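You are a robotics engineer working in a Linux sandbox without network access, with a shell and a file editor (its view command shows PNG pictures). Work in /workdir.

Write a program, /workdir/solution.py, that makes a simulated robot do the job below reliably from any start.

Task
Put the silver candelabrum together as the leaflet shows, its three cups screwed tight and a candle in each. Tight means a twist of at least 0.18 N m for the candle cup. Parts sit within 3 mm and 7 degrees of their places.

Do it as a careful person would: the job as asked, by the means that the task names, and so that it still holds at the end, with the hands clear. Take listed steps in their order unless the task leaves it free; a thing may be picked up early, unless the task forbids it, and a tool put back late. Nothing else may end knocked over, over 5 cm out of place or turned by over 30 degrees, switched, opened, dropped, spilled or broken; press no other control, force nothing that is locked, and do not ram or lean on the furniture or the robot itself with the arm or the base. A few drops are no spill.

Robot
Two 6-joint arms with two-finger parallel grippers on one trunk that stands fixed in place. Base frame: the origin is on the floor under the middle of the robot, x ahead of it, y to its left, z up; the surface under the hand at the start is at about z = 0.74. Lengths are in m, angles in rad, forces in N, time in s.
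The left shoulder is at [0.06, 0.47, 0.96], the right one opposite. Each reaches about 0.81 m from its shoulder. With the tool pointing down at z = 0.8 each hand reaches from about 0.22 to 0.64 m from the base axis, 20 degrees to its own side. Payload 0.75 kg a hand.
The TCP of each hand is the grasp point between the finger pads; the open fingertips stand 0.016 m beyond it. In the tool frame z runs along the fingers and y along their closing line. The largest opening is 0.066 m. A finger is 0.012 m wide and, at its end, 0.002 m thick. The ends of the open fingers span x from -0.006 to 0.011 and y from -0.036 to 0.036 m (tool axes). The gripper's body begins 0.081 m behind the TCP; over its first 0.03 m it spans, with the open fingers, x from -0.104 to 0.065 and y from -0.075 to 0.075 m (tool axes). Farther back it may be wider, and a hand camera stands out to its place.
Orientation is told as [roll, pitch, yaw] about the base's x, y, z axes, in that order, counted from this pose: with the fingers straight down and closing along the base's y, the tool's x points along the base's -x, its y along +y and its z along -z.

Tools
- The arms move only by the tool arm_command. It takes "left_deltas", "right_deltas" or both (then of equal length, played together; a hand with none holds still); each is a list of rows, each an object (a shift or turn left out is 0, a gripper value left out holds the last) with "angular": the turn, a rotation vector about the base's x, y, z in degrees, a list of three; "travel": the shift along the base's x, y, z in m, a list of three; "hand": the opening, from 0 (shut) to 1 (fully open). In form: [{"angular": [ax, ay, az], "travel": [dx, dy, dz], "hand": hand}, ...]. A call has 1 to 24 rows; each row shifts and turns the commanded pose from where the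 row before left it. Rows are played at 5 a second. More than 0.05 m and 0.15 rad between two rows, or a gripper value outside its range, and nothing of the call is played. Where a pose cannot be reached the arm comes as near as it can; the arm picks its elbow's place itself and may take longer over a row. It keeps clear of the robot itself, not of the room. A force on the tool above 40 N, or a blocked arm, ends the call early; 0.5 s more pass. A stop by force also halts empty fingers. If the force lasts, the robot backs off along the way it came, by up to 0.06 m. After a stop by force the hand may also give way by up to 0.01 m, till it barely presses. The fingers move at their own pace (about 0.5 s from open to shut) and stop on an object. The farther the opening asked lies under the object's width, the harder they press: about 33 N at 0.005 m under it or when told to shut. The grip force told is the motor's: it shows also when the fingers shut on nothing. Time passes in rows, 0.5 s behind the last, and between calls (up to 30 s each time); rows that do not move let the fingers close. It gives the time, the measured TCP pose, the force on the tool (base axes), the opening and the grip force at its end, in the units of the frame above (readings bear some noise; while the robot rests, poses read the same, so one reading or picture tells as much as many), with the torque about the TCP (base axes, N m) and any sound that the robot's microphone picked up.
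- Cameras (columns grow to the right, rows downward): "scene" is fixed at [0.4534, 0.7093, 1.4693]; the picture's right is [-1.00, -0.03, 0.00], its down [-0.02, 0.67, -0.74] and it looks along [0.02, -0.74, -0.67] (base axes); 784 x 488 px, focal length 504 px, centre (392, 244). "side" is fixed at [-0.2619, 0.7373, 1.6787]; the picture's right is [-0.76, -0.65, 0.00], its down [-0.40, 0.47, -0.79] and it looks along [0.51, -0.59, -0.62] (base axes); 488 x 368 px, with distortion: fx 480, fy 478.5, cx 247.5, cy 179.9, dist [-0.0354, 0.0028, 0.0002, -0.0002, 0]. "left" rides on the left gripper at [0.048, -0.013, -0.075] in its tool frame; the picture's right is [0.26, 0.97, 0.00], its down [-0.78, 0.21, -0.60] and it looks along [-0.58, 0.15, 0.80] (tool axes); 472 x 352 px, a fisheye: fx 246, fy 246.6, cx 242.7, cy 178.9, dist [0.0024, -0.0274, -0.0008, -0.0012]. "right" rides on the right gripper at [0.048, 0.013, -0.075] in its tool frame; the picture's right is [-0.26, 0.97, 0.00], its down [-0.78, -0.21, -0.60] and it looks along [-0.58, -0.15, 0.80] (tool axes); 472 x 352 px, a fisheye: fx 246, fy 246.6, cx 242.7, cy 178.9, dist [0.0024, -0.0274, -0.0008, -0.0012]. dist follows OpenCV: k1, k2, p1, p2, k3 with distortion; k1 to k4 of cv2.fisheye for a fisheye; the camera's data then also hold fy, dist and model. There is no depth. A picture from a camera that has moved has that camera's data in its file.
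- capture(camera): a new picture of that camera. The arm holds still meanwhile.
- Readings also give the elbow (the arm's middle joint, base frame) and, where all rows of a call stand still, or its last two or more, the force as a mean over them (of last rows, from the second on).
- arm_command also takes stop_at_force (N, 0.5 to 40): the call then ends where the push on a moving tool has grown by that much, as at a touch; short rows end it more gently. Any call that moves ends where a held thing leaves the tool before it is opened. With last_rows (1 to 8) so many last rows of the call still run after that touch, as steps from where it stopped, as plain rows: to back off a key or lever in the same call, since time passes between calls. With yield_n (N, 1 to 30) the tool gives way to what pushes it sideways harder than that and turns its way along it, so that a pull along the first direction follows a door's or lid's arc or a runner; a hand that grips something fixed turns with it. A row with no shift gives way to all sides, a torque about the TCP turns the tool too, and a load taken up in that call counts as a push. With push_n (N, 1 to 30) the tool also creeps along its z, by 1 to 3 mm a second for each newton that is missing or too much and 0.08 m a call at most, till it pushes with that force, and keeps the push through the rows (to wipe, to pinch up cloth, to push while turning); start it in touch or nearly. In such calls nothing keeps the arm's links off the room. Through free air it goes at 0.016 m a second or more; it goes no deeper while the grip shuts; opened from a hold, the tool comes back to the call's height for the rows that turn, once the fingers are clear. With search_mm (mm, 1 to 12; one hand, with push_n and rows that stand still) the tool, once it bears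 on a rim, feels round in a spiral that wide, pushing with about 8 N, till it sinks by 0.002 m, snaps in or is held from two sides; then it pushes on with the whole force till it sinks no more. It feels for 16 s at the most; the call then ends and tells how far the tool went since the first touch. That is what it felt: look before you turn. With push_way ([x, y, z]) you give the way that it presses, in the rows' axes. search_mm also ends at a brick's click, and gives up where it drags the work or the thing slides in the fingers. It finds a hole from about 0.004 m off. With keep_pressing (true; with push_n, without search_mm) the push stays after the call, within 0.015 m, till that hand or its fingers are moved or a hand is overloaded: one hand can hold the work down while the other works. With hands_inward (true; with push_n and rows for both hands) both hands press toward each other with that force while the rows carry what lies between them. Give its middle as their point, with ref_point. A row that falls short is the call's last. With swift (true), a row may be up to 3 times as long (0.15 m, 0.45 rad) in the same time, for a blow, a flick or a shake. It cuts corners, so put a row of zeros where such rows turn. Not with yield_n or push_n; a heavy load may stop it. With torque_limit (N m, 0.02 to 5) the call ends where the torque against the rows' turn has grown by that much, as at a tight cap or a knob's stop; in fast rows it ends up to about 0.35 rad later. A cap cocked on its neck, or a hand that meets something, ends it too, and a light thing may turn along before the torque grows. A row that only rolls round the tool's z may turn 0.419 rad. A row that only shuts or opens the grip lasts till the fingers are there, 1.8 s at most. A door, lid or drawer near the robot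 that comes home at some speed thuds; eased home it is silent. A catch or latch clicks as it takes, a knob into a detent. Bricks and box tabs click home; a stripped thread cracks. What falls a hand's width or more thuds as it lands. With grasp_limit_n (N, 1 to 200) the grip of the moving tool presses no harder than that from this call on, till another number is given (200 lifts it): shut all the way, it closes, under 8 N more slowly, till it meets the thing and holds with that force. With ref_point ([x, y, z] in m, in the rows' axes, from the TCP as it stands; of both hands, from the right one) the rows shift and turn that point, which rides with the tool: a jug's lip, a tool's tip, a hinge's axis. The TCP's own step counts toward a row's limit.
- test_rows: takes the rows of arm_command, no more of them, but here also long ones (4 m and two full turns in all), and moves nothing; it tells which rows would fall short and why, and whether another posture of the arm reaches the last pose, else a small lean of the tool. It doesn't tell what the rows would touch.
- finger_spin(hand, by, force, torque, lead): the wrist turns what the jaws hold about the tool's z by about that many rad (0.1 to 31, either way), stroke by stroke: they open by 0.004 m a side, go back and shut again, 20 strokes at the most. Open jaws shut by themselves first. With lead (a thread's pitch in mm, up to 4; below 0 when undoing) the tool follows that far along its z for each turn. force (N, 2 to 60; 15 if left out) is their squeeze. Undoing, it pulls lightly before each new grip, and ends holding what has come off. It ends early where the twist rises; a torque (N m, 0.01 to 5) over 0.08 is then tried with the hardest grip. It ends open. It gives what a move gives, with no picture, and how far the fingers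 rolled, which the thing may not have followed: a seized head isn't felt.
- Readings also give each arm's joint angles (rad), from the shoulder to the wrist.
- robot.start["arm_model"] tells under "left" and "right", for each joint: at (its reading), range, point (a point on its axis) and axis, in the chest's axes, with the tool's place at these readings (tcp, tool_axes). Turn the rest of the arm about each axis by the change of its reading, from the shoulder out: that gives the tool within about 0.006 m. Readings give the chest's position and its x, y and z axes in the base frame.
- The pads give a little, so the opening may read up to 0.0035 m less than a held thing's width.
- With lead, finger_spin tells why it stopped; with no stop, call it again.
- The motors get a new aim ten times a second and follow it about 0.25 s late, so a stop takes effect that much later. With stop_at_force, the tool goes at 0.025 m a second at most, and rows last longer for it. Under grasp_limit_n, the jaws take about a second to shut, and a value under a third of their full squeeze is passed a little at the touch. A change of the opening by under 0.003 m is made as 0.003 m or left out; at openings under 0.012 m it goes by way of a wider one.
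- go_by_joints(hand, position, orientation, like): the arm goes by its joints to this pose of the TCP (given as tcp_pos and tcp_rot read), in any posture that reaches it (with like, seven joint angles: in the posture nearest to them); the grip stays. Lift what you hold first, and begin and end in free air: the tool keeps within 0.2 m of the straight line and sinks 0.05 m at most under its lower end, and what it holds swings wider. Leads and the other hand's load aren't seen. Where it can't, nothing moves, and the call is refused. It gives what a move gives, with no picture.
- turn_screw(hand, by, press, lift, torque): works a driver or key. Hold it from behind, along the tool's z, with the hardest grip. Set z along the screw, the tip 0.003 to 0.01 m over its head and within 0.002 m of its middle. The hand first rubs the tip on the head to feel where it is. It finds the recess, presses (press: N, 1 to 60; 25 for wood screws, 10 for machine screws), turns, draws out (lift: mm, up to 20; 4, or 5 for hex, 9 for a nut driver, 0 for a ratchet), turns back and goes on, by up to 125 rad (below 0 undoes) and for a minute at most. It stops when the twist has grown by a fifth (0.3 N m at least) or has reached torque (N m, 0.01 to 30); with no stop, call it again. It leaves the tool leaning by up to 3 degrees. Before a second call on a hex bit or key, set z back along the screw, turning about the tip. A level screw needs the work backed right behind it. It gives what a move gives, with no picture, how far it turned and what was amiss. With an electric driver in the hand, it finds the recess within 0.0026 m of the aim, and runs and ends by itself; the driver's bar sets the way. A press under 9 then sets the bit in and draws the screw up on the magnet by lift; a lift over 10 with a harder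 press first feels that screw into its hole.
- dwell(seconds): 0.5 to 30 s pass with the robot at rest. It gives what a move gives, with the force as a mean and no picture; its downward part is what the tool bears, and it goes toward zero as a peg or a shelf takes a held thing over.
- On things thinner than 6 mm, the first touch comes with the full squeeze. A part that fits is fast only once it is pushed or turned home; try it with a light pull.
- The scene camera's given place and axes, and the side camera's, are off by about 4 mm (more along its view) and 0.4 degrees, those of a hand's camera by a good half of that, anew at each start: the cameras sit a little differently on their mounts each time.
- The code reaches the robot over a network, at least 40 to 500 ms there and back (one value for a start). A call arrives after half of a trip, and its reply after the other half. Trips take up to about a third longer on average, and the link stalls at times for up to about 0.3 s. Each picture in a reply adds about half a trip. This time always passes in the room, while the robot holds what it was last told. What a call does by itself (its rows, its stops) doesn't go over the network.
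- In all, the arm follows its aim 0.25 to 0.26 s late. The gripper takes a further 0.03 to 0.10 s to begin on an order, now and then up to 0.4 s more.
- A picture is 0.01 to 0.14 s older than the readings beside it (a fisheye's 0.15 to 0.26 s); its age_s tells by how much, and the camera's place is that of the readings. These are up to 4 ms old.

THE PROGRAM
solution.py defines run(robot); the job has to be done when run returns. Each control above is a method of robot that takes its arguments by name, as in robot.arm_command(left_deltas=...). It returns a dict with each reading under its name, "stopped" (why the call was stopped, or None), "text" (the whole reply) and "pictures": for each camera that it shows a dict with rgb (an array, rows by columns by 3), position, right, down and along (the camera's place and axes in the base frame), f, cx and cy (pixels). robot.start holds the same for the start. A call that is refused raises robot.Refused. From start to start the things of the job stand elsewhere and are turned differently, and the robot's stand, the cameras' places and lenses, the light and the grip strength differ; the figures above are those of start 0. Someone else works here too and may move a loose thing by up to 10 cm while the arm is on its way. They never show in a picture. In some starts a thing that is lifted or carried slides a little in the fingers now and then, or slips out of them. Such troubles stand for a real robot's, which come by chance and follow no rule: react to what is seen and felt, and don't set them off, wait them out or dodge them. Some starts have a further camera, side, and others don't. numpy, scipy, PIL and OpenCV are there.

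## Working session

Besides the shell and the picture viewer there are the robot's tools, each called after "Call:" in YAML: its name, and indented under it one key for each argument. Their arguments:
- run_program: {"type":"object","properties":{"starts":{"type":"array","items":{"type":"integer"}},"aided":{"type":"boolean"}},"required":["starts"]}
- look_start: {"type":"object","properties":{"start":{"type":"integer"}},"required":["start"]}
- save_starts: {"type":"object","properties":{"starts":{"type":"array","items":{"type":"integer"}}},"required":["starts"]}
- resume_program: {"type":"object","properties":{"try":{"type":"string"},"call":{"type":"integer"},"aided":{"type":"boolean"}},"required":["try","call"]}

Start 0 reads:
t: 0.0
left_tcp_pos: [0.3416, 0.0937, 1.0171]
left_tcp_rot: [0.01, 0.007, -0.002]
left_contact_force: [0.1, 0.1, -0.6]
left_ft_torque: [0.01, 0.02, 0.04]
left_grip_width: 0.066
left_finger_force: 0.1
left_joint angles: [0.929, 0.403, 0.0, 1.154, 0.0, 1.599, 0.925]
left_elbow: [0.163, 0.332, 1.213]
right_tcp_pos: [0.4448, -0.2703, 1.0001]
right_tcp_rot: [-0.007, 0.011, 0.002]
right_contact_force: [0.1, -0.4, -0.2]
right_ft_torque: [0.02, -0.02, 0.04]
right_grip_width: 0.066
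right_finger_force: 0.2
right_joint angles: [0.48, 0.272, 0.0, 1.408, -0.002, 1.473, 0.478]
right_elbow: [0.1821, -0.4061, 1.2331]
chest position: [-0.0001, 0.0001, 0.96]
chest axes: [[1.0, -0.0002, 0.0], [0.0002, 1.0, 0.0], [0.0, 0.0, 1.0]]
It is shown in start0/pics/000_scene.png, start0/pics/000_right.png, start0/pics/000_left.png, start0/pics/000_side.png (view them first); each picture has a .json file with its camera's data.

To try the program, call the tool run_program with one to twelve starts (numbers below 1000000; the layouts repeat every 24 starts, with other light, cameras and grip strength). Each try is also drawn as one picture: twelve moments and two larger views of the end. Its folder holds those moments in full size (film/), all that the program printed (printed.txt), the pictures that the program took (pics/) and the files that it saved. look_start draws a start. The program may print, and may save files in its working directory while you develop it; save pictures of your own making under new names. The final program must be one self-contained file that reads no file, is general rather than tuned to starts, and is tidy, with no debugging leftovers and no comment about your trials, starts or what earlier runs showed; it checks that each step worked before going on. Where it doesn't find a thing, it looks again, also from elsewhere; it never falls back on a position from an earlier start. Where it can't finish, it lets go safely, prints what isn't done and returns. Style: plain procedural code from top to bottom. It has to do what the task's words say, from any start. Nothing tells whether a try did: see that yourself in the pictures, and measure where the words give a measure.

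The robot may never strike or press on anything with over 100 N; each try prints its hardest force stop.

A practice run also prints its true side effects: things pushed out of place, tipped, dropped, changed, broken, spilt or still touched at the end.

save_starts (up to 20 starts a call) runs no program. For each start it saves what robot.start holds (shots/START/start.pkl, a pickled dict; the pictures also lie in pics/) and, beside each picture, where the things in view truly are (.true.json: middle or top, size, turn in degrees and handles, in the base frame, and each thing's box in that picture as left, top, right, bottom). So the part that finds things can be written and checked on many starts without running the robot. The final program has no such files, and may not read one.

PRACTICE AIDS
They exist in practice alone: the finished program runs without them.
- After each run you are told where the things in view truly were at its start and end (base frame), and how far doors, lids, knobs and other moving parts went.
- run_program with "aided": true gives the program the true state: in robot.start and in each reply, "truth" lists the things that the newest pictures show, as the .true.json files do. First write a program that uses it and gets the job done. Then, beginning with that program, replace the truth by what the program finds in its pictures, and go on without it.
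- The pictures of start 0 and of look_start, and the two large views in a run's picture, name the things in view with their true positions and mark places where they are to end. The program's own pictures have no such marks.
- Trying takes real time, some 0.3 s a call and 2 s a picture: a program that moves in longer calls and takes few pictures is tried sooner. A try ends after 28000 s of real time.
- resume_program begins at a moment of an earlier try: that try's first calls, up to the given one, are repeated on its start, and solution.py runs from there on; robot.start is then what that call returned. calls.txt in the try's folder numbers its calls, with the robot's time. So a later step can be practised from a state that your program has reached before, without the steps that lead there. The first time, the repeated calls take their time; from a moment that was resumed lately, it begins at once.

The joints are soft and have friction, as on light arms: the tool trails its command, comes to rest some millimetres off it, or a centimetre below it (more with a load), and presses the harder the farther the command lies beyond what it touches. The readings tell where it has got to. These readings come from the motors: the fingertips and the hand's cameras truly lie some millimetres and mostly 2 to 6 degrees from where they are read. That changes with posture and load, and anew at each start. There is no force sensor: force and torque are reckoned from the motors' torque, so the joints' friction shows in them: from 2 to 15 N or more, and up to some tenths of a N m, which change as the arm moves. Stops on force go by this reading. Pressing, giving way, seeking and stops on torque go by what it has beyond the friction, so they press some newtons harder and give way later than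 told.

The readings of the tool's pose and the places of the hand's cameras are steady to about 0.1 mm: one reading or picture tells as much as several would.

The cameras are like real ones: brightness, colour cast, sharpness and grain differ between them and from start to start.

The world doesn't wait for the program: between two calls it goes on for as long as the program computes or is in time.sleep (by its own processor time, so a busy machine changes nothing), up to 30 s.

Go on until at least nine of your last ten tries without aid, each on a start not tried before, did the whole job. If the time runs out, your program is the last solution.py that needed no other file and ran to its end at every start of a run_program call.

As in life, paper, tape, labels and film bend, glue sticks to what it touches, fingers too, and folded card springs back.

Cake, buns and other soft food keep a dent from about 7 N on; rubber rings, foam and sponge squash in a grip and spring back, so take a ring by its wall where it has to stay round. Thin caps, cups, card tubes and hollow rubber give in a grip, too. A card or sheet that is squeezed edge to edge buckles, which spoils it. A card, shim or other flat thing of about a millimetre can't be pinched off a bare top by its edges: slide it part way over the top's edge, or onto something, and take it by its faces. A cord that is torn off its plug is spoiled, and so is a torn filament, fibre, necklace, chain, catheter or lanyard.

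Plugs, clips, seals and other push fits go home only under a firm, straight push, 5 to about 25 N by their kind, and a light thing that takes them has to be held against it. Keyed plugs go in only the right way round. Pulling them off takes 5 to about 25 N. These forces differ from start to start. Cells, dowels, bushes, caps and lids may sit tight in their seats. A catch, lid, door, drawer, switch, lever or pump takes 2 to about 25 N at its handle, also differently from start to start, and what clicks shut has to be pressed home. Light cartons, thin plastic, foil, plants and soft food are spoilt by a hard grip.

```bash
cd /workdir; ls -laR . | head -60; for f in start0/pics/*.json; do echo $f; cat $f; echo; done; nproc; free -g; python3 -c "import sys, numpy, scipy, cv2, PIL; print(sys.version, numpy.__version__, scipy.__version__, cv2.__version__, PIL.__version__)"
```

```text
.:
total 16
drwxr-xr-x  4 agent agent 4096 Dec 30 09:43 .
drwxr-xr-x 22 root  root  4096 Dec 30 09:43 ..
drwxr-xr-x  2 agent agent 4096 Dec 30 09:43 pics
drwxr-xr-x  3 agent agent 4096 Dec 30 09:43 start0

./pics:
total 8
drwxr-xr-x 2 agent agent 4096 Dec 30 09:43 .
drwxr-xr-x 4 agent agent 4096 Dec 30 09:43 ..

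./start0:
total 12
drwxr-xr-x 3 agent agent 4096 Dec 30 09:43 .
drwxr-xr-x 4 agent agent 4096 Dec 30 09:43 ..
drwxr-xr-x 2 agent agent 4096 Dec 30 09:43 pics

./start0/pics:
total 1276
drwxr-xr-x 2 agent agent   4096 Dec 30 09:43 .
drwxr-xr-x 3 agent agent   4096 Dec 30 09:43 ..
-rw-r--r-- 1 agent agent    272 Jan  1  1970 000_left.json
-rw-r--r-- 1 agent agent 256859 Jan  1  1970 000_left.png
-rw-r--r-- 1 agent agent    277 Jan  1  1970 000_right.json
-rw-r--r-- 1 agent agent 230952 Jan  1  1970 000_right.png
-rw-r--r-- 1 agent agent    198 Jan  1  1970 000_scene.json
-rw-r--r-- 1 agent agent 526637 Jan  1  1970 000_scene.png
-rw-r--r-- 1 agent agent    277 Jan  1  1970 000_side.json
-rw-r--r-- 1 agent agent 259978 Jan  1  1970 000_side.png
start0/pics/000_left.json
{"position": [0.2948, 0.0799, 1.0924], "right": [-0.2536, 0.9672, 0.0107], "down": [0.78, 0.198, 0.5937], "along": [0.5722, 0.159, -0.8046], "f": 246.0, "cx": 242.7, "cy": 178.9, "fy": 246.6, "dist": [0.0024, -0.0274, -0.0008, -0.0012], "model": "fisheye", "age_s": 0.169}
start0/pics/000_right.json
{"position": [0.3982, -0.257, 1.0749], "right": [0.2553, 0.9669, -0.0107], "down": [0.7819, -0.1999, 0.5906], "along": [0.5688, -0.159, -0.8069], "f": 246.0, "cx": 242.7, "cy": 178.9, "fy": 246.6, "dist": [0.0024, -0.0274, -0.0008, -0.0012], "model": "fisheye", "age_s": 0.249}
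start0/pics/000_scene.json
{"position": [0.4534, 0.7093, 1.4693], "right": [-0.9995, -0.0305, 0.0], "down": [-0.0206, 0.6741, -0.7384], "along": [0.0225, -0.738, -0.6744], "f": 504.1, "cx": 392.0, "cy": 244.0, "age_s": 0.023}
start0/pics/000_side.json
{"position": [-0.2619, 0.7373, 1.6787], "right": [-0.7571, -0.6533, 0.0], "down": [-0.4048, 0.469, -0.785], "along": [0.5128, -0.5943, -0.6195], "f": 480.0, "cx": 247.5, "cy": 179.9, "fy": 478.5, "dist": [-0.0354, 0.0028, 0.0002, -0.0002, 0], "model": "radial", "age_s": 0.039}
2
               total        used        free      shared  buff/cache   available
Mem:               3           0           3           0           0           3
Swap:              0           0           0
3.13.15 (main, Aug  5 2026, 12:25:43) [GCC 15.3.0] 2.3.5 1.16.1 4.12.0 12.3.0
```

View /workdir/start0/pics/000_scene.png

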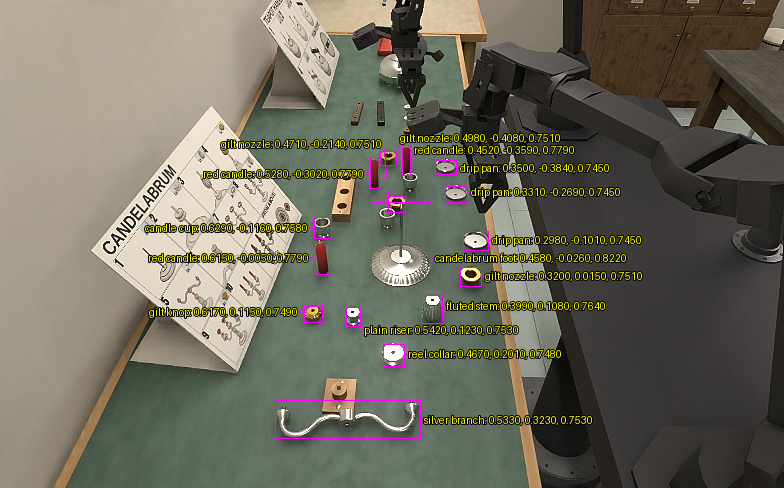

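View /workdir/start0/pics/000_right.png

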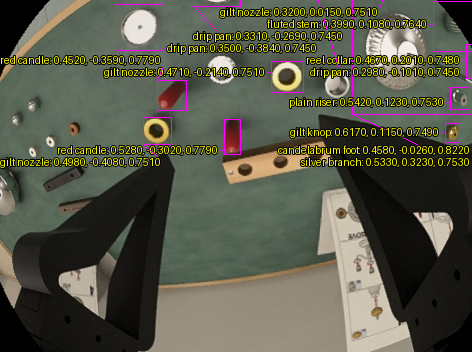

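View /workdir/start0/pics/000_left.png

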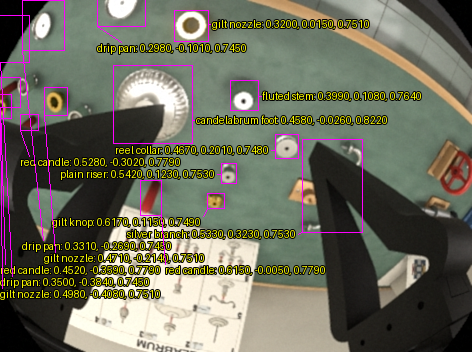

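View /workdir/start0/pics/000_side.png

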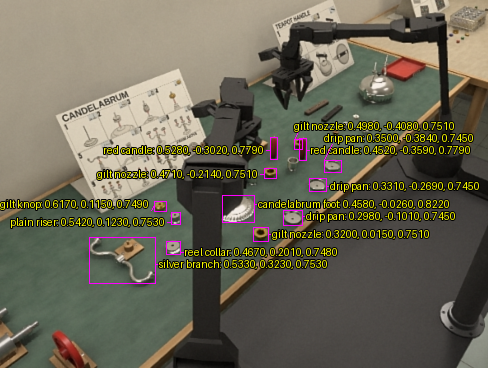

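Call:
save_starts:
  starts: [0,1,2,3,4,5,6,7,8,9,10,11,12,13,14,15,16,17,18,19]

```text
shots/0: start.pkl, pics/000_scene.true.json, pics/000_right.true.json, pics/000_left.true.json, pics/000_side.true.json
shots/1: start.pkl, pics/000_scene.true.json, pics/000_right.true.json, pics/000_left.true.json, pics/000_side.true.json
shots/2: start.pkl, pics/000_scene.true.json, pics/000_right.true.json, pics/000_left.true.json, pics/000_side.true.json
shots/3: start.pkl, pics/000_scene.true.json, pics/000_right.true.json, pics/000_left.true.json, pics/000_side.true.json
shots/4: start.pkl, pics/000_scene.true.json, pics/000_right.true.json, pics/000_left.true.json, pics/000_side.true.json
shots/5: start.pkl, pics/000_scene.true.json, pics/000_right.true.json, pics/000_left.true.json, pics/000_side.true.json
shots/6: start.pkl, pics/000_scene.true.json, pics/000_right.true.json, pics/000_left.true.json, pics/000_side.true.json
shots/7: start.pkl, pics/000_scene.true.json, pics/000_right.true.json, pics/000_left.true.json, pics/000_side.true.json
shots/8: start.pkl, pics/000_scene.true.json, pics/000_right.true.json, pics/000_left.true.json, pics/000_side.true.json
shots/9: start.pkl, pics/000_scene.true.json, pics/000_right.true.json, pics/000_left.true.json, pics/000_side.true.json
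shots/10: start.pkl, pics/000_scene.true.json, pics/000_right.true.json, pics/000_left.true.json, pics/000_side.true.json
shots/11: start.pkl, pics/000_scene.true.json, pics/000_right.true.json, pics/000_left.true.json, pics/000_side.true.json
shots/12: start.pkl, pics/000_scene.true.json, pics/000_right.true.json, pics/000_left.true.json, pics/000_side.true.json
shots/13: start.pkl, pics/000_scene.true.json, pics/000_right.true.json, pics/000_left.true.json, pics/000_side.true.json
shots/14: start.pkl, pics/000_scene.true.json, pics/000_right.true.json, pics/000_left.true.json, pics/000_side.true.json
shots/15: start.pkl, pics/000_scene.true.json, pics/000_right.true.json, pics/000_left.true.json, pics/000_side.true.json
shots/16: start.pkl, pics/000_scene.true.json, pics/000_right.true.json, pics/000_left.true.json, pics/000_side.true.json
shots/17: start.pkl, pics/000_scene.true.json, pics/000_right.true.json, pics/000_left.true.json, pics/000_side.true.json
shots/18: start.pkl, pics/000_scene.true.json, pics/000_right.true.json, pics/000_left.true.json, pics/000_side.true.json
shots/19: start.pkl, pics/000_scene.true.json, pics/000_right.true.json, pics/000_left.true.json, pics/000_side.true.json
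```

```bash
cd /workdir; ls -R shots/0; cat shots/0/pics/000_scene.true.json; echo; python3 -c "
import pickle
s=pickle.load(open('shots/0/start.pkl','rb'))
for k,v in s.items():
    if k=='pictures':
        for c,p in v.items(): print(c,{a:(b if a!='rgb' else b.shape) for a,b in p.items()})
    else: print(k,repr(v))
"
```

```text
shots/0:
pics
start.pkl

shots/0/pics:
000_left.json
000_left.png
000_left.true.json
000_right.json
000_right.png
000_right.true.json
000_scene.json
000_scene.png
000_scene.true.json
000_side.json
000_side.png
000_side.true.json
{"time_s": 0.0, "things": [{"name": "candelabrum foot", "centre": [0.458, -0.026, 0.822], "size": [0.124, 0.124, 0.164], "yaw": 48.0, "tilt": 0, "foot_top_z": [0.74, 0.903], "box": [371, 202, 431, 287]}, {"name": "reel collar", "centre": [0.467, 0.201, 0.748], "size": [0.037, 0.035, 0.016], "yaw": -30.0, "tilt": 0, "foot_top_z": [0.74, 0.756], "box": [383, 344, 404, 366]}, {"name": "fluted stem", "centre": [0.399, 0.108, 0.764], "size": [0.04, 0.038, 0.048], "yaw": -119.0, "tilt": 0, "foot_top_z": [0.74, 0.788], "box": [421, 295, 442, 323]}, {"name": "gilt knop", "centre": [0.617, 0.115, 0.749], "size": [0.033, 0.032, 0.018], "yaw": 125.0, "tilt": 0, "foot_top_z": [0.74, 0.758], "box": [304, 306, 322, 322]}, {"name": "silver branch", "centre": [0.533, 0.323, 0.753], "size": [0.224, 0.025, 0.051], "yaw": 5.0, "tilt": 90, "foot_top_z": [0.74, 0.765], "box": [275, 400, 420, 438]}, {"name": "plain riser", "centre": [0.542, 0.123, 0.753], "size": [0.025, 0.025, 0.026], "yaw": 148.0, "tilt": 0, "foot_top_z": [0.74, 0.766], "box": [346, 307, 360, 326]}, {"name": "drip pan", "centre": [0.298, -0.101, 0.745], "size": [0.053, 0.053, 0.01], "yaw": 4.0, "tilt": 0, "foot_top_z": [0.74, 0.75], "box": [463, 231, 488, 250]}, {"name":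 "gilt nozzle", "centre": [0.32, 0.015, 0.751], "size": [0.04, 0.04, 0.022], "yaw": 147.0, "tilt": 0, "foot_top_z": [0.74, 0.762], "box": [460, 267, 481, 286]}, {"name": "red candle", "centre": [0.528, -0.302, 0.779], "size": [0.02, 0.02, 0.078], "yaw": -95.0, "tilt": 0, "foot_top_z": [0.74, 0.818], "box": [370, 157, 379, 188]}, {"name": "drip pan", "centre": [0.331, -0.269, 0.745], "size": [0.053, 0.053, 0.01], "yaw": -71.0, "tilt": 0, "foot_top_z": [0.74, 0.75], "box": [445, 186, 467, 202]}, {"name": "gilt nozzle", "centre": [0.471, -0.214, 0.751], "size": [0.04, 0.04, 0.022], "yaw": -25.0, "tilt": 0, "foot_top_z": [0.74, 0.762], "box": [388, 196, 405, 212]}, {"name": "red candle", "centre": [0.452, -0.359, 0.779], "size": [0.02, 0.02, 0.078], "yaw": 4.0, "tilt": 0, "foot_top_z": [0.74, 0.818], "box": [402, 145, 410, 175]}, {"name": "drip pan", "centre": [0.35, -0.384, 0.745], "size": [0.053, 0.053, 0.01], "yaw": -87.0, "tilt": 0, "foot_top_z": [0.74, 0.75], "box": [435, 160, 456, 174]}, {"name": "gilt nozzle", "centre": [0.498, -0.408, 0.751], "size": [0.04, 0.04, 0.022], "yaw": 83.0, "tilt": 0, "foot_top_z": [0.74, 0.762], "box": [380, 151, 396, 165]}, {"name": "red candle", "centre": [0.615, -0.005, 0.779], "size": [0.02, 0.02, 0.078], "yaw": -133.0, "tilt": 0, "foot_top_z": [0.74, 0.818], "box": [315, 241, 329, 274]}, {"name": "candle cup", "centre": [0.629, -0.116, 0.758], "size": [0.034, 0.034, 0.036], "yaw": 174.0, "tilt": 0, "foot_top_z": [0.74, 0.776], "box": [314, 217, 331, 238]}]}
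stopped None
text 't: 0.0\nleft_tcp_pos: [0.3416, 0.0937, 1.0171]\nleft_tcp_rot: [0.01, 0.007, -0.002]\nleft_contact_force: [0.1, 0.1, -0.6]\nleft_ft_torque: [0.01, 0.02, 0.04]\nleft_grip_width: 0.066\nleft_finger_force: 0.1\nleft_joint angles: [0.929, 0.403, 0.0, 1.154, 0.0, 1.599, 0.925]\nleft_elbow: [0.163, 0.332, 1.213]\nright_tcp_pos: [0.4448, -0.2703, 1.0001]\nright_tcp_rot: [-0.007, 0.011, 0.002]\nright_contact_force: [0.1, -0.4, -0.2]\nright_ft_torque: [0.02, -0.02, 0.04]\nright_grip_width: 0.066\nright_finger_force: 0.2\nright_joint angles: [0.48, 0.272, 0.0, 1.408, -0.002, 1.473, 0.478]\nright_elbow: [0.1821, -0.4061, 1.2331]\nchest position: [-0.0001, 0.0001, 0.96]\nchest axes: [[1.0, -0.0002, 0.0], [0.0002, 1.0, 0.0], [0.0, 0.0, 1.0]]'
t 0.0
left_tcp_pos [0.3416, 0.0937, 1.0171]
left_tcp_rot [0.01, 0.007, -0.002]
left_contact_force [0.1, 0.1, -0.6]
left_ft_torque [0.01, 0.02, 0.04]
left_grip_width 0.066
left_finger_force 0.1
left_joint angles [0.929, 0.403, 0.0, 1.154, 0.0, 1.599, 0.925]
left_elbow [0.163, 0.332, 1.213]
right_tcp_pos [0.4448, -0.2703, 1.0001]
right_tcp_rot [-0.007, 0.011, 0.002]
right_contact_force [0.1, -0.4, -0.2]
right_ft_torque [0.02, -0.02, 0.04]
right_grip_width 0.066
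right_finger_force 0.2
right_joint angles [0.48, 0.272, 0.0, 1.408, -0.002, 1.473, 0.478]
right_elbow [0.1821, -0.4061, 1.2331]
chest position [-0.0001, 0.0001, 0.96]
chest axes [[1.0, -0.0002, 0.0], [0.0002, 1.0, 0.0], [0.0, 0.0, 1.0]]
scene {'position': array([0.4534, 0.7093, 1.4693]), 'right': array([-0.9995, -0.0305,  0.    ]), 'down': array([-0.0206,  0.6741, -0.7384]), 'along': array([ 0.0225, -0.738 , -0.6744]), 'f': 504.1, 'cx': 392.0, 'cy': 244.0, 'age_s': 0.023, 'rgb': (488, 784, 3)}
right {'position': array([ 0.3982, -0.257 ,  1.0749]), 'right': array([ 0.2553,  0.9669, -0.0107]), 'down': array([ 0.7819, -0.1999,  0.5906]), 'along': array([ 0.5688, -0.159 , -0.8069]), 'f': 246.0, 'cx': 242.7, 'cy': 178.9, 'fy': 246.6, 'dist': array([ 0.0024, -0.0274, -0.0008, -0.0012]), 'model': 'fisheye', 'age_s': 0.249, 'rgb': (352, 472, 3)}
left {'position': array([0.2948, 0.0799, 1.0924]), 'right': array([-0.2536,  0.9672,  0.0107]), 'down': array([0.78  , 0.198 , 0.5937]), 'along': array([ 0.5722,  0.159 , -0.8046]), 'f': 246.0, 'cx': 242.7, 'cy': 178.9, 'fy': 246.6, 'dist': array([ 0.0024, -0.0274, -0.0008, -0.0012]), 'model': 'fisheye', 'age_s': 0.169, 'rgb': (352, 472, 3)}
side {'position': array([-0.2619,  0.7373,  1.6787]), 'right': array([-0.7571, -0.6533,  0.    ]), 'down': array([-0.4048,  0.469 , -0.785 ]), 'along': array([ 0.5128, -0.5943, -0.6195]), 'f': 480.0, 'cx': 247.5, 'cy': 179.9, 'fy': 478.5, 'dist': array([-0.0354,  0.0028,  0.0002, -0.0002,  0.    ]), 'model': 'radial', 'age_s': 0.039, 'rgb': (368, 488, 3)}
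arm_model {'left': {'at': [0.92817, 0.40352, 0.0, 1.15296, 0.0, 1.5982, 0.92572], 'range': [[-3.05433, 3.05433], [-1.81514, 1.22173], [0.0, 0.0], [0.03491, 3.10669], [-3.05433, 3.05433], [-1.8326, 2.19911], [-3.05433, 3.05433]], 'point': [[0.06, 0.47, -0.048], [0.06, 0.47, 0.0], [0.06, 0.47, 0.0], [0.1634, 0.3319, 0.2525], [0.2833, 0.1718, 0.2554], [0.3432, 0.0917, 0.2568], [0.3424, 0.0928, 0.1521]], 'axis': [[0.0, 0.0, -1.0], [0.8005, 0.5993, 0.0], [0.0, 0.0, 0.0], [0.8005, 0.5993, 0.0], [-0.5992, 0.8004, -0.0144], [0.8005, 0.5993, 0.0], [0.0078, -0.0104, 0.9999]], 'slides': [False, False, False, False, False, False, False], 'tcp': [0.3417, 0.0938, 0.0571], 'tool_axes': [[-1.0, 0.0016, 0.007], [0.0017, 0.9999, 0.0103], [-0.007, 0.0104, -0.9999]]}, 'right': {'at': [0.47979, 0.27262, 0.0, 1.40866, -0.00105, 1.47376, 0.4777], 'range': [[-3.05433, 3.05433], [-1.81514, 1.22173], [0.0, 0.0], [0.03491, 3.10669], [-3.05433, 3.05433], [-1.8326, 2.19911], [-3.05433, 3.05433]], 'point': [[0.06, -0.47, -0.0481], [0.06, -0.47, 0.0], [0.06, -0.47, 0.0], [0.1826, -0.4062, 0.2729], [0.3589, -0.3145, 0.2508], [0.4471, -0.2686, 0.2398], [0.4459, -0.2694, 0.135]], 'axis': [[0.0, 0.0, 1.0], [-0.4615, 0.8871, 0.0], [0.0, 0.0, 0.0], [-0.4615, 0.8871, 0.0], [0.8817, 0.4587, -0.1103], [-0.4616, 0.8871, -0.0011], [-0.0115, -0.0072, -0.9999]], 'slides': [False, False, False, False, False, False, False], 'tcp': [0.4448, -0.2701, 0.0401], 'tool_axes': [[-0.9999, -0.0014, 0.0108], [-0.0015, 1.0, -0.0072], [-0.0108, -0.0072, -0.9999]]}}
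```

Call:
save_starts:
  starts: [20,21,22,23]

```text
shots/20: start.pkl, pics/000_scene.true.json, pics/000_right.true.json, pics/000_left.true.json, pics/000_side.true.json
shots/21: start.pkl, pics/000_scene.true.json, pics/000_right.true.json, pics/000_left.true.json, pics/000_side.true.json
shots/22: start.pkl, pics/000_scene.true.json, pics/000_right.true.json, pics/000_left.true.json, pics/000_side.true.json
shots/23: start.pkl, pics/000_scene.true.json, pics/000_right.true.json, pics/000_left.true.json, pics/000_side.true.json
```

```bash
cd /workdir; mkdir -p v; python3 -c "
from PIL import Image
im=Image.open('shots/0/pics/000_scene.png'); im.crop((80,90,520,460)).resize((1320,1110),Image.LANCZOS).save('v/a.png')
"; python3 -c "
import json,glob,pickle
for s in range(24):
    T={}
    st=pickle.load(open(f'shots/{s}/start.pkl','rb'))
    print('---',s,list(st['pictures']),st['pictures']['scene']['position'],st['pictures']['scene']['along'],st['pictures']['scene']['f'],st['pictures']['scene']['rgb'].shape,st['left_tcp_pos'],st['right_tcp_pos'])
    for f in glob.glob(f'shots/{s}/pics/*.true.json'):
        for t in json.load(open(f))['things']:
            T[(t['name'],tuple(t['centre']))]=t
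    print('  ',' | '.join(f\"{k[0].split()[-1]} {k[1][0]:.3f},{k[1][1]:.3f}\"+(f\" y{t['yaw']} t{t['tilt']}\" if 'branch' in k[0] else '') for k,t in sorted(T.items())))
"
```

```text
--- 0 ['scene', 'right', 'left', 'side'] [0.4534 0.7093 1.4693] [ 0.0225 -0.738  -0.6744] 504.1 (488, 784, 3) [0.3416, 0.0937, 1.0171] [0.4448, -0.2703, 1.0001]
   foot 0.458,-0.026 | cup 0.629,-0.116 | pan 0.298,-0.101 | pan 0.331,-0.269 | pan 0.350,-0.384 | stem 0.399,0.108 | knop 0.617,0.115 | nozzle 0.320,0.015 | nozzle 0.471,-0.214 | nozzle 0.498,-0.408 | riser 0.542,0.123 | candle 0.452,-0.359 | candle 0.528,-0.302 | candle 0.615,-0.005 | collar 0.467,0.201 | branch 0.533,0.323 y5.0 t90
--- 1 ['scene', 'right', 'left', 'side'] [0.0892 0.8383 1.4094] [ 0.3793 -0.686  -0.6209] 670.4 (488, 784, 3) [0.391, 0.3351, 1.0282] [0.2807, -0.0728, 1.0553]
   foot 0.502,0.232 | cup 0.276,0.200 | pan 0.268,-0.168 | pan 0.415,-0.071 | pan 0.431,0.059 | stem 0.342,0.415 | knop 0.445,0.375 | nozzle 0.372,0.318 | nozzle 0.389,-0.153 | nozzle 0.527,-0.202 | riser 0.383,0.166 | candle 0.268,-0.236 | candle 0.287,0.086 | candle 0.388,-0.206 | collar 0.526,0.356 | branch 0.566,0.329 y98.0 t90
--- 2 ['scene', 'right', 'left', 'side'] [0.7922 0.5721 1.5082] [-0.3737 -0.5938 -0.7126] 548.1 (488, 784, 3) [0.2806, 0.0734, 1.0639] [0.3885, -0.3035, 1.0458]
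   foot 0.551,0.002 | cup 0.530,-0.146 | pan 0.356,-0.130 | pan 0.385,-0.510 | pan 0.477,-0.472 | stem 0.348,0.206 | knop 0.661,0.122 | nozzle 0.334,-0.349 | nozzle 0.410,0.042 | nozzle 0.703,-0.301 | riser 0.461,-0.188 | candle 0.380,-0.261 | candle 0.405,-0.396 | candle 0.691,-0.403 | collar 0.316,0.016 | branch 0.487,0.280 y107.0 t80
--- 3 ['scene', 'right', 'left', 'side'] [0.2582 0.7489 1.5073] [ 0.1845 -0.6793 -0.7103] 501.1 (488, 784, 3) [0.3499, 0.0528, 0.9908] [0.3368, -0.2478, 1.0694]
   foot 0.442,0.041 | cup 0.648,-0.098 | pan 0.357,-0.418 | pan 0.488,-0.237 | pan 0.537,-0.403 | stem 0.335,0.156 | knop 0.328,0.011 | nozzle 0.412,-0.160 | nozzle 0.440,-0.076 | nozzle 0.580,-0.196 | riser 0.342,0.418 | candle 0.392,-0.335 | candle 0.591,-0.138 | candle 0.619,-0.026 | collar 0.611,0.033 | branch 0.589,0.224 y-113.0 t90
--- 4 ['scene', 'right', 'left', 'side'] [0.0945 1.108  1.6575] [ 0.1973 -0.7637 -0.6147] 670.4 (488, 784, 3) [0.3311, 0.1258, 1.0002] [0.3877, -0.1557, 0.9819]
   foot 0.504,0.018 | cup 0.416,-0.329 | pan 0.293,-0.177 | pan 0.318,-0.271 | pan 0.384,0.045 | stem 0.527,0.436 | knop 0.302,0.153 | nozzle 0.461,-0.138 | nozzle 0.483,-0.245 | nozzle 0.653,-0.367 | riser 0.307,0.426 | candle 0.335,-0.077 | candle 0.419,-0.193 | candle 0.512,-0.118 | collar 0.648,0.166 | branch 0.490,0.276 y26.0 t90
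--- 5 ['scene', 'right', 'left', 'side'] [0.7577 0.6473 1.9366] [-0.2378 -0.4702 -0.8499] 670.4 (488, 784, 3) [0.3415, 0.0926, 1.0226] [0.39, -0.2187, 0.9905]
   foot 0.493,0.052 | cup 0.444,-0.068 | pan 0.338,-0.200 | pan 0.482,-0.239 | pan 0.567,-0.122 | stem 0.610,0.072 | knop 0.503,0.218 | nozzle 0.312,0.035 | nozzle 0.410,-0.164 | nozzle 0.678,-0.191 | riser 0.357,0.096 | candle 0.378,-0.055 | candle 0.382,-0.009 | candle 0.758,-0.219 | collar 0.582,0.169 | branch 0.520,0.319 y-157.0 t90
--- 6 ['scene', 'right', 'left', 'side'] [0.1578 0.8108 1.5098] [ 0.2957 -0.6497 -0.7003] 447.0 (488, 784, 3) [0.3281, 0.1338, 1.0564] [0.2802, -0.0746, 1.0764]
   foot 0.446,0.085 | cup 0.690,-0.254 | pan 0.345,-0.340 | pan 0.539,-0.353 | pan 0.591,0.023 | stem 0.330,0.271 | knop 0.440,0.255 | nozzle 0.307,0.153 | nozzle 0.431,-0.244 | nozzle 0.475,-0.047 | riser 0.308,0.397 | candle 0.537,-0.062 | candle 0.581,0.148 | candle 0.678,-0.202 | collar 0.394,0.547 | branch 0.530,0.404 y89.0 t35
--- 7 ['scene', 'right', 'left', 'side'] [ 0.8026 -0.5917  1.5447] [-0.354   0.5464 -0.7591] 477.9 (488, 784, 3) [0.3717, 0.1922, 1.0076] [0.3368, -0.1087, 0.9937]
   foot 0.406,0.159 | cup 0.533,-0.041 | pan 0.302,-0.147 | pan 0.354,-0.292 | pan 0.458,-0.085 | stem 0.428,0.371 | knop 0.510,0.411 | nozzle 0.387,-0.197 | nozzle 0.633,-0.050 | nozzle 0.684,-0.314 | riser 0.559,0.132 | candle 0.471,-0.231 | candle 0.522,-0.219 | candle 0.540,-0.105 | collar 0.361,0.273 | branch 0.668,0.282 y-84.0 t90
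--- 8 ['scene', 'right', 'left', 'side'] [ 0.1892 -0.5537  1.693 ] [ 0.3542  0.4706 -0.8081] 497.7 (488, 784, 3) [0.3889, 0.1541, 0.9772] [0.3283, -0.1324, 1.008]
   foot 0.523,-0.034 | cup 0.646,-0.222 | pan 0.314,-0.249 | pan 0.344,0.049 | pan 0.386,-0.076 | stem 0.453,0.086 | knop 0.437,0.374 | nozzle 0.370,-0.358 | nozzle 0.528,-0.228 | nozzle 0.693,-0.342 | riser 0.301,-0.044 | candle 0.415,-0.144 | candle 0.542,-0.328 | candle 0.597,0.083 | collar 0.329,0.209 | branch 0.596,0.340 y136.0 t90
--- 9 ['scene', 'right', 'left', 'side'] [0.7542 0.5491 1.6727] [-0.3423 -0.462  -0.8182] 529.0 (488, 784, 3) [0.2821, 0.0671, 1.0541] [0.3146, -0.1624, 1.0434]
   foot 0.335,-0.169 | cup 0.590,0.063 | pan 0.321,-0.330 | pan 0.325,0.171 | pan 0.588,-0.320 | stem 0.355,0.291 | knop 0.488,0.149 | nozzle 0.384,-0.002 | nozzle 0.459,-0.025 | nozzle 0.656,-0.229 | riser 0.552,0.241 | candle 0.457,-0.275 | candle 0.549,-0.016 | candle 0.593,0.145 | collar 0.322,0.359 | branch 0.510,0.423 y153.0 t90
--- 10 ['scene', 'right', 'left', 'side'] [0.2623 0.6364 1.5419] [ 0.2509 -0.6553 -0.7125] 491.1 (488, 784, 3) [0.2823, 0.0671, 1.0754] [0.4342, -0.2647, 0.9818]
   foot 0.488,0.083 | cup 0.318,-0.148 | pan 0.398,-0.179 | pan 0.425,-0.050 | pan 0.502,-0.140 | stem 0.319,0.055 | knop 0.363,0.186 | nozzle 0.457,-0.380 | nozzle 0.515,-0.234 | nozzle 0.638,-0.110 | riser 0.627,-0.049 | candle 0.432,-0.311 | candle 0.704,-0.251 | candle 0.712,-0.356 | collar 0.561,0.187 | branch 0.597,0.300 y-24.0 t90
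--- 11 ['scene', 'right', 'left', 'side'] [0.8108 0.4412 1.6519] [-0.3784 -0.494  -0.7828] 483.0 (488, 784, 3) [0.2862, 0.049, 1.0498] [0.4084, -0.2625, 1.0409]
   foot 0.386,-0.041 | cup 0.518,-0.142 | pan 0.306,-0.342 | pan 0.331,-0.540 | pan 0.510,-0.230 | stem 0.542,0.066 | knop 0.323,0.092 | nozzle 0.309,-0.423 | nozzle 0.418,-0.220 | nozzle 0.515,-0.329 | riser 0.340,0.353 | candle 0.525,-0.489 | candle 0.636,-0.223 | candle 0.715,-0.336 | collar 0.364,0.205 | branch 0.542,0.268 y-122.0 t90
--- 12 ['scene', 'right', 'left', 'side'] [ 0.7875 -0.7613  1.768 ] [-0.278   0.6166 -0.7366] 670.4 (488, 784, 3) [0.365, 0.2039, 1.0367] [0.3287, -0.1324, 1.0578]
   foot 0.562,0.117 | cup 0.663,-0.131 | pan 0.297,-0.176 | pan 0.351,-0.280 | pan 0.462,-0.208 | stem 0.533,0.486 | knop 0.573,0.237 | nozzle 0.391,-0.036 | nozzle 0.407,0.160 | nozzle 0.644,-0.045 | riser 0.455,-0.008 | candle 0.459,-0.312 | candle 0.552,-0.026 | candle 0.630,-0.210 | collar 0.364,0.026 | branch 0.558,0.266 y-6.0 t90
--- 13 ['scene', 'right', 'left', 'side'] [0.0637 0.5471 1.781 ] [ 0.2541 -0.4133 -0.8744] 488.4 (488, 784, 3) [0.389, 0.6179, 0.9403] [0.3703, -0.321, 1.048]
   foot 0.368,-0.098 | cup 0.336,-0.221 | pan 0.367,-0.334 | pan 0.459,-0.223 | pan 0.494,-0.492 | stem 0.627,0.128 | knop 0.513,0.345 | nozzle 0.395,-0.440 | nozzle 0.621,0.030 | nozzle 0.649,-0.400 | riser 0.432,0.388 | candle 0.516,-0.131 | candle 0.639,-0.124 | candle 0.718,-0.417 | collar 0.306,0.209 | branch 0.423,0.055 y143.0 t90
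--- 14 ['scene', 'right', 'left', 'side'] [ 0.4615 -0.5624  1.6145] [-0.0884  0.5701 -0.8168] 478.0 (488, 784, 3) [0.4029, 0.2003, 0.9773] [0.2714, -0.102, 1.0595]
   foot 0.537,0.074 | cup 0.301,0.234 | pan 0.346,-0.171 | pan 0.356,-0.333 | pan 0.360,0.002 | stem 0.375,0.230 | knop 0.455,0.296 | nozzle 0.461,0.225 | nozzle 0.467,-0.186 | nozzle 0.709,-0.221 | riser 0.310,0.430 | candle 0.540,-0.059 | candle 0.579,0.240 | candle 0.603,-0.296 | collar 0.358,0.371 | branch 0.602,0.355 y91.0 t90
--- 15 ['scene', 'right', 'left', 'side'] [0.1531 0.7788 1.4278] [ 0.3447 -0.7016 -0.6236] 567.4 (488, 784, 3) [0.3439, 0.0859, 1.0249] [0.3651, -0.2039, 1.0002]
   foot 0.453,-0.035 | cup 0.586,0.021 | pan 0.318,-0.129 | pan 0.437,-0.284 | pan 0.654,-0.169 | stem 0.309,0.371 | knop 0.535,0.119 | nozzle 0.443,-0.206 | nozzle 0.510,-0.286 | nozzle 0.535,-0.148 | riser 0.399,0.126 | candle 0.494,-0.378 | candle 0.607,-0.101 | candle 0.658,0.026 | collar 0.462,0.137 | branch 0.623,0.365 y76.0 t90
--- 16 ['scene', 'right', 'left', 'side'] [0.325  0.4961 1.7039] [ 0.1347 -0.504  -0.8531] 432.2 (488, 784, 3) [0.3497, 0.0539, 1.0041] [0.4129, -0.3188, 1.0695]
   foot 0.450,-0.038 | cup 0.418,-0.159 | pan 0.321,-0.251 | pan 0.378,-0.400 | pan 0.491,-0.460 | stem 0.576,-0.031 | knop 0.445,0.211 | nozzle 0.326,-0.045 | nozzle 0.551,0.113 | nozzle 0.672,-0.329 | riser 0.381,0.080 | candle 0.328,-0.501 | candle 0.488,-0.346 | candle 0.521,-0.239 | collar 0.313,0.063 | branch 0.624,0.322 y119.0 t90
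--- 17 ['scene', 'right', 'left', 'side'] [ 0.6405 -0.8513  1.4236] [-0.2884  0.714  -0.638 ] 497.9 (488, 784, 3) [0.3528, 0.0258, 0.9554] [0.4324, -0.4039, 1.0671]
   foot 0.403,-0.215 | cup 0.294,-0.370 | pan 0.320,-0.512 | pan 0.422,-0.486 | pan 0.523,-0.257 | stem 0.520,-0.100 | knop 0.532,0.043 | nozzle 0.328,0.004 | nozzle 0.618,0.036 | nozzle 0.758,-0.299 | riser 0.377,0.138 | candle 0.286,-0.270 | candle 0.550,-0.180 | candle 0.592,-0.104 | collar 0.435,-0.016 | branch 0.546,0.296 y-115.0 t90
--- 18 ['scene', 'right', 'left', 'side'] [ 0.374  -0.7575  1.4817] [ 0.1068  0.7168 -0.6891] 468.5 (488, 784, 3) [0.33, 0.1285, 1.0058] [0.3298, -0.128, 1.0567]
   foot 0.493,0.007 | cup 0.388,-0.289 | pan 0.463,-0.118 | pan 0.540,-0.426 | pan 0.608,-0.043 | stem 0.375,-0.084 | knop 0.429,0.292 | nozzle 0.325,-0.387 | nozzle 0.533,-0.131 | nozzle 0.625,-0.115 | riser 0.427,0.237 | candle 0.367,-0.234 | candle 0.555,0.148 | candle 0.670,-0.278 | collar 0.468,0.171 | branch 0.586,0.315 y128.0 t90
--- 19 ['scene', 'right', 'left', 'side'] [ 0.1387 -0.8532  1.4128] [ 0.2474  0.7381 -0.6277] 509.1 (488, 784, 3) [0.3451, 0.0762, 0.9919] [0.3171, -0.1577, 1.0273]
   foot 0.515,0.038 | cup 0.562,-0.263 | pan 0.218,-0.301 | pan 0.228,-0.388 | pan 0.359,-0.499 | stem 0.368,-0.037 | knop 0.231,0.171 | nozzle 0.272,-0.208 | nozzle 0.379,-0.333 | nozzle 0.547,-0.414 | riser 0.368,0.058 | candle 0.243,-0.143 | candle 0.338,-0.254 | candle 0.350,-0.118 | collar 0.241,0.067 | branch 0.356,0.328 y38.0 t90
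--- 20 ['scene', 'right', 'left', 'side'] [ 0.2487 -0.8191  1.3905] [ 0.2069  0.7721 -0.6009] 518.0 (488, 784, 3) [0.3467, 0.0739, 0.9901] [0.3451, -0.2366, 1.0417]
   foot 0.456,0.029 | cup 0.508,-0.099 | pan 0.385,-0.164 | pan 0.477,-0.331 | pan 0.593,-0.401 | stem 0.310,0.123 | knop 0.327,0.227 | nozzle 0.357,-0.414 | nozzle 0.595,-0.031 | nozzle 0.718,-0.337 | riser 0.443,0.346 | candle 0.356,-0.054 | candle 0.370,-0.346 | candle 0.511,-0.152 | collar 0.606,0.125 | branch 0.617,0.258 y49.0 t90
--- 21 ['scene', 'right', 'left', 'side'] [0.217  0.8264 1.5025] [ 0.275  -0.6603 -0.6988] 449.8 (488, 784, 3) [0.332, 0.1224, 1.0508] [0.2707, -0.1042, 1.0704]
   foot 0.581,0.081 | cup 0.445,0.128 | pan 0.320,0.133 | pan 0.406,-0.024 | pan 0.613,-0.305 | stem 0.360,0.530 | knop 0.309,0.447 | nozzle 0.326,-0.322 | nozzle 0.336,0.257 | nozzle 0.437,-0.229 | riser 0.482,0.008 | candle 0.500,-0.111 | candle 0.510,-0.258 | candle 0.560,-0.140 | collar 0.494,0.198 | branch 0.573,0.441 y-49.0 t90
--- 22 ['scene', 'right', 'left', 'side'] [0.2029 0.8082 1.3802] [ 0.2529 -0.7573 -0.602 ] 670.4 (488, 784, 3) [0.377, 0.1807, 0.9886] [0.3264, -0.1384, 1.0611]
   foot 0.426,0.196 | cup 0.369,-0.031 | pan 0.335,-0.284 | pan 0.359,-0.193 | pan 0.455,-0.122 | stem 0.682,0.228 | knop 0.453,0.360 | nozzle 0.527,-0.086 | nozzle 0.616,0.028 | nozzle 0.618,-0.053 | riser 0.484,0.085 | candle 0.437,0.057 | candle 0.521,-0.033 | candle 0.749,-0.269 | collar 0.274,0.128 | branch 0.505,0.109 y88.0 t90
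--- 23 ['scene', 'right', 'left', 'side'] [0.1969 0.801  1.4861] [ 0.2351 -0.7111 -0.6627] 459.9 (488, 784, 3) [0.2895, 0.0224, 1.0536] [0.3011, -0.1864, 1.0817]
   foot 0.516,-0.001 | cup 0.648,0.049 | pan 0.321,-0.104 | pan 0.401,-0.175 | pan 0.408,-0.446 | stem 0.363,0.055 | knop 0.358,0.348 | nozzle 0.325,-0.184 | nozzle 0.343,-0.293 | nozzle 0.522,0.166 | riser 0.387,-0.018 | candle 0.308,-0.011 | candle 0.528,-0.184 | candle 0.742,-0.349 | collar 0.405,0.144 | branch 0.469,0.401 y96.0 t90
```

View /workdir/v/a.png

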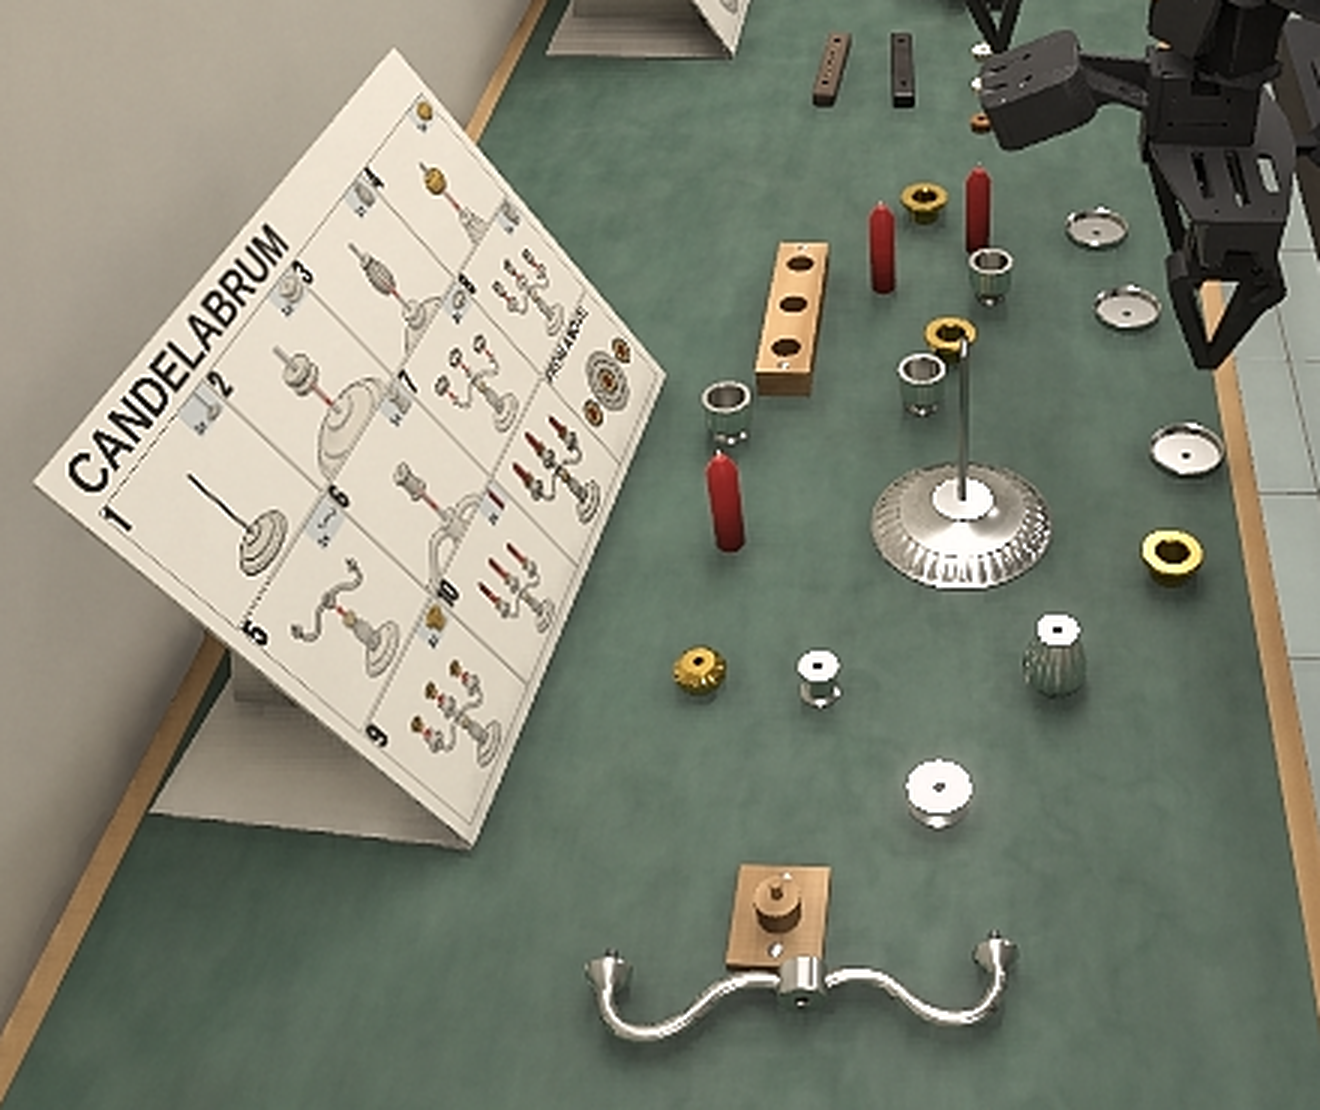

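```bash
cd /workdir; python3 -c "
from PIL import Image, ImageDraw
for k in range(6):
    W=Image.new('RGB',(784*2,488*2))
    for i in range(4):
        s=k*4+i
        im=Image.open(f'shots/{s}/pics/000_scene.png').convert('RGB'); ImageDraw.Draw(im).text((5,5),str(s),fill='yellow')
        W.paste(im,((i%2)*784,(i//2)*488))
    W.save(f'v/m{k}.png')
"
```

```text
(no output)
```

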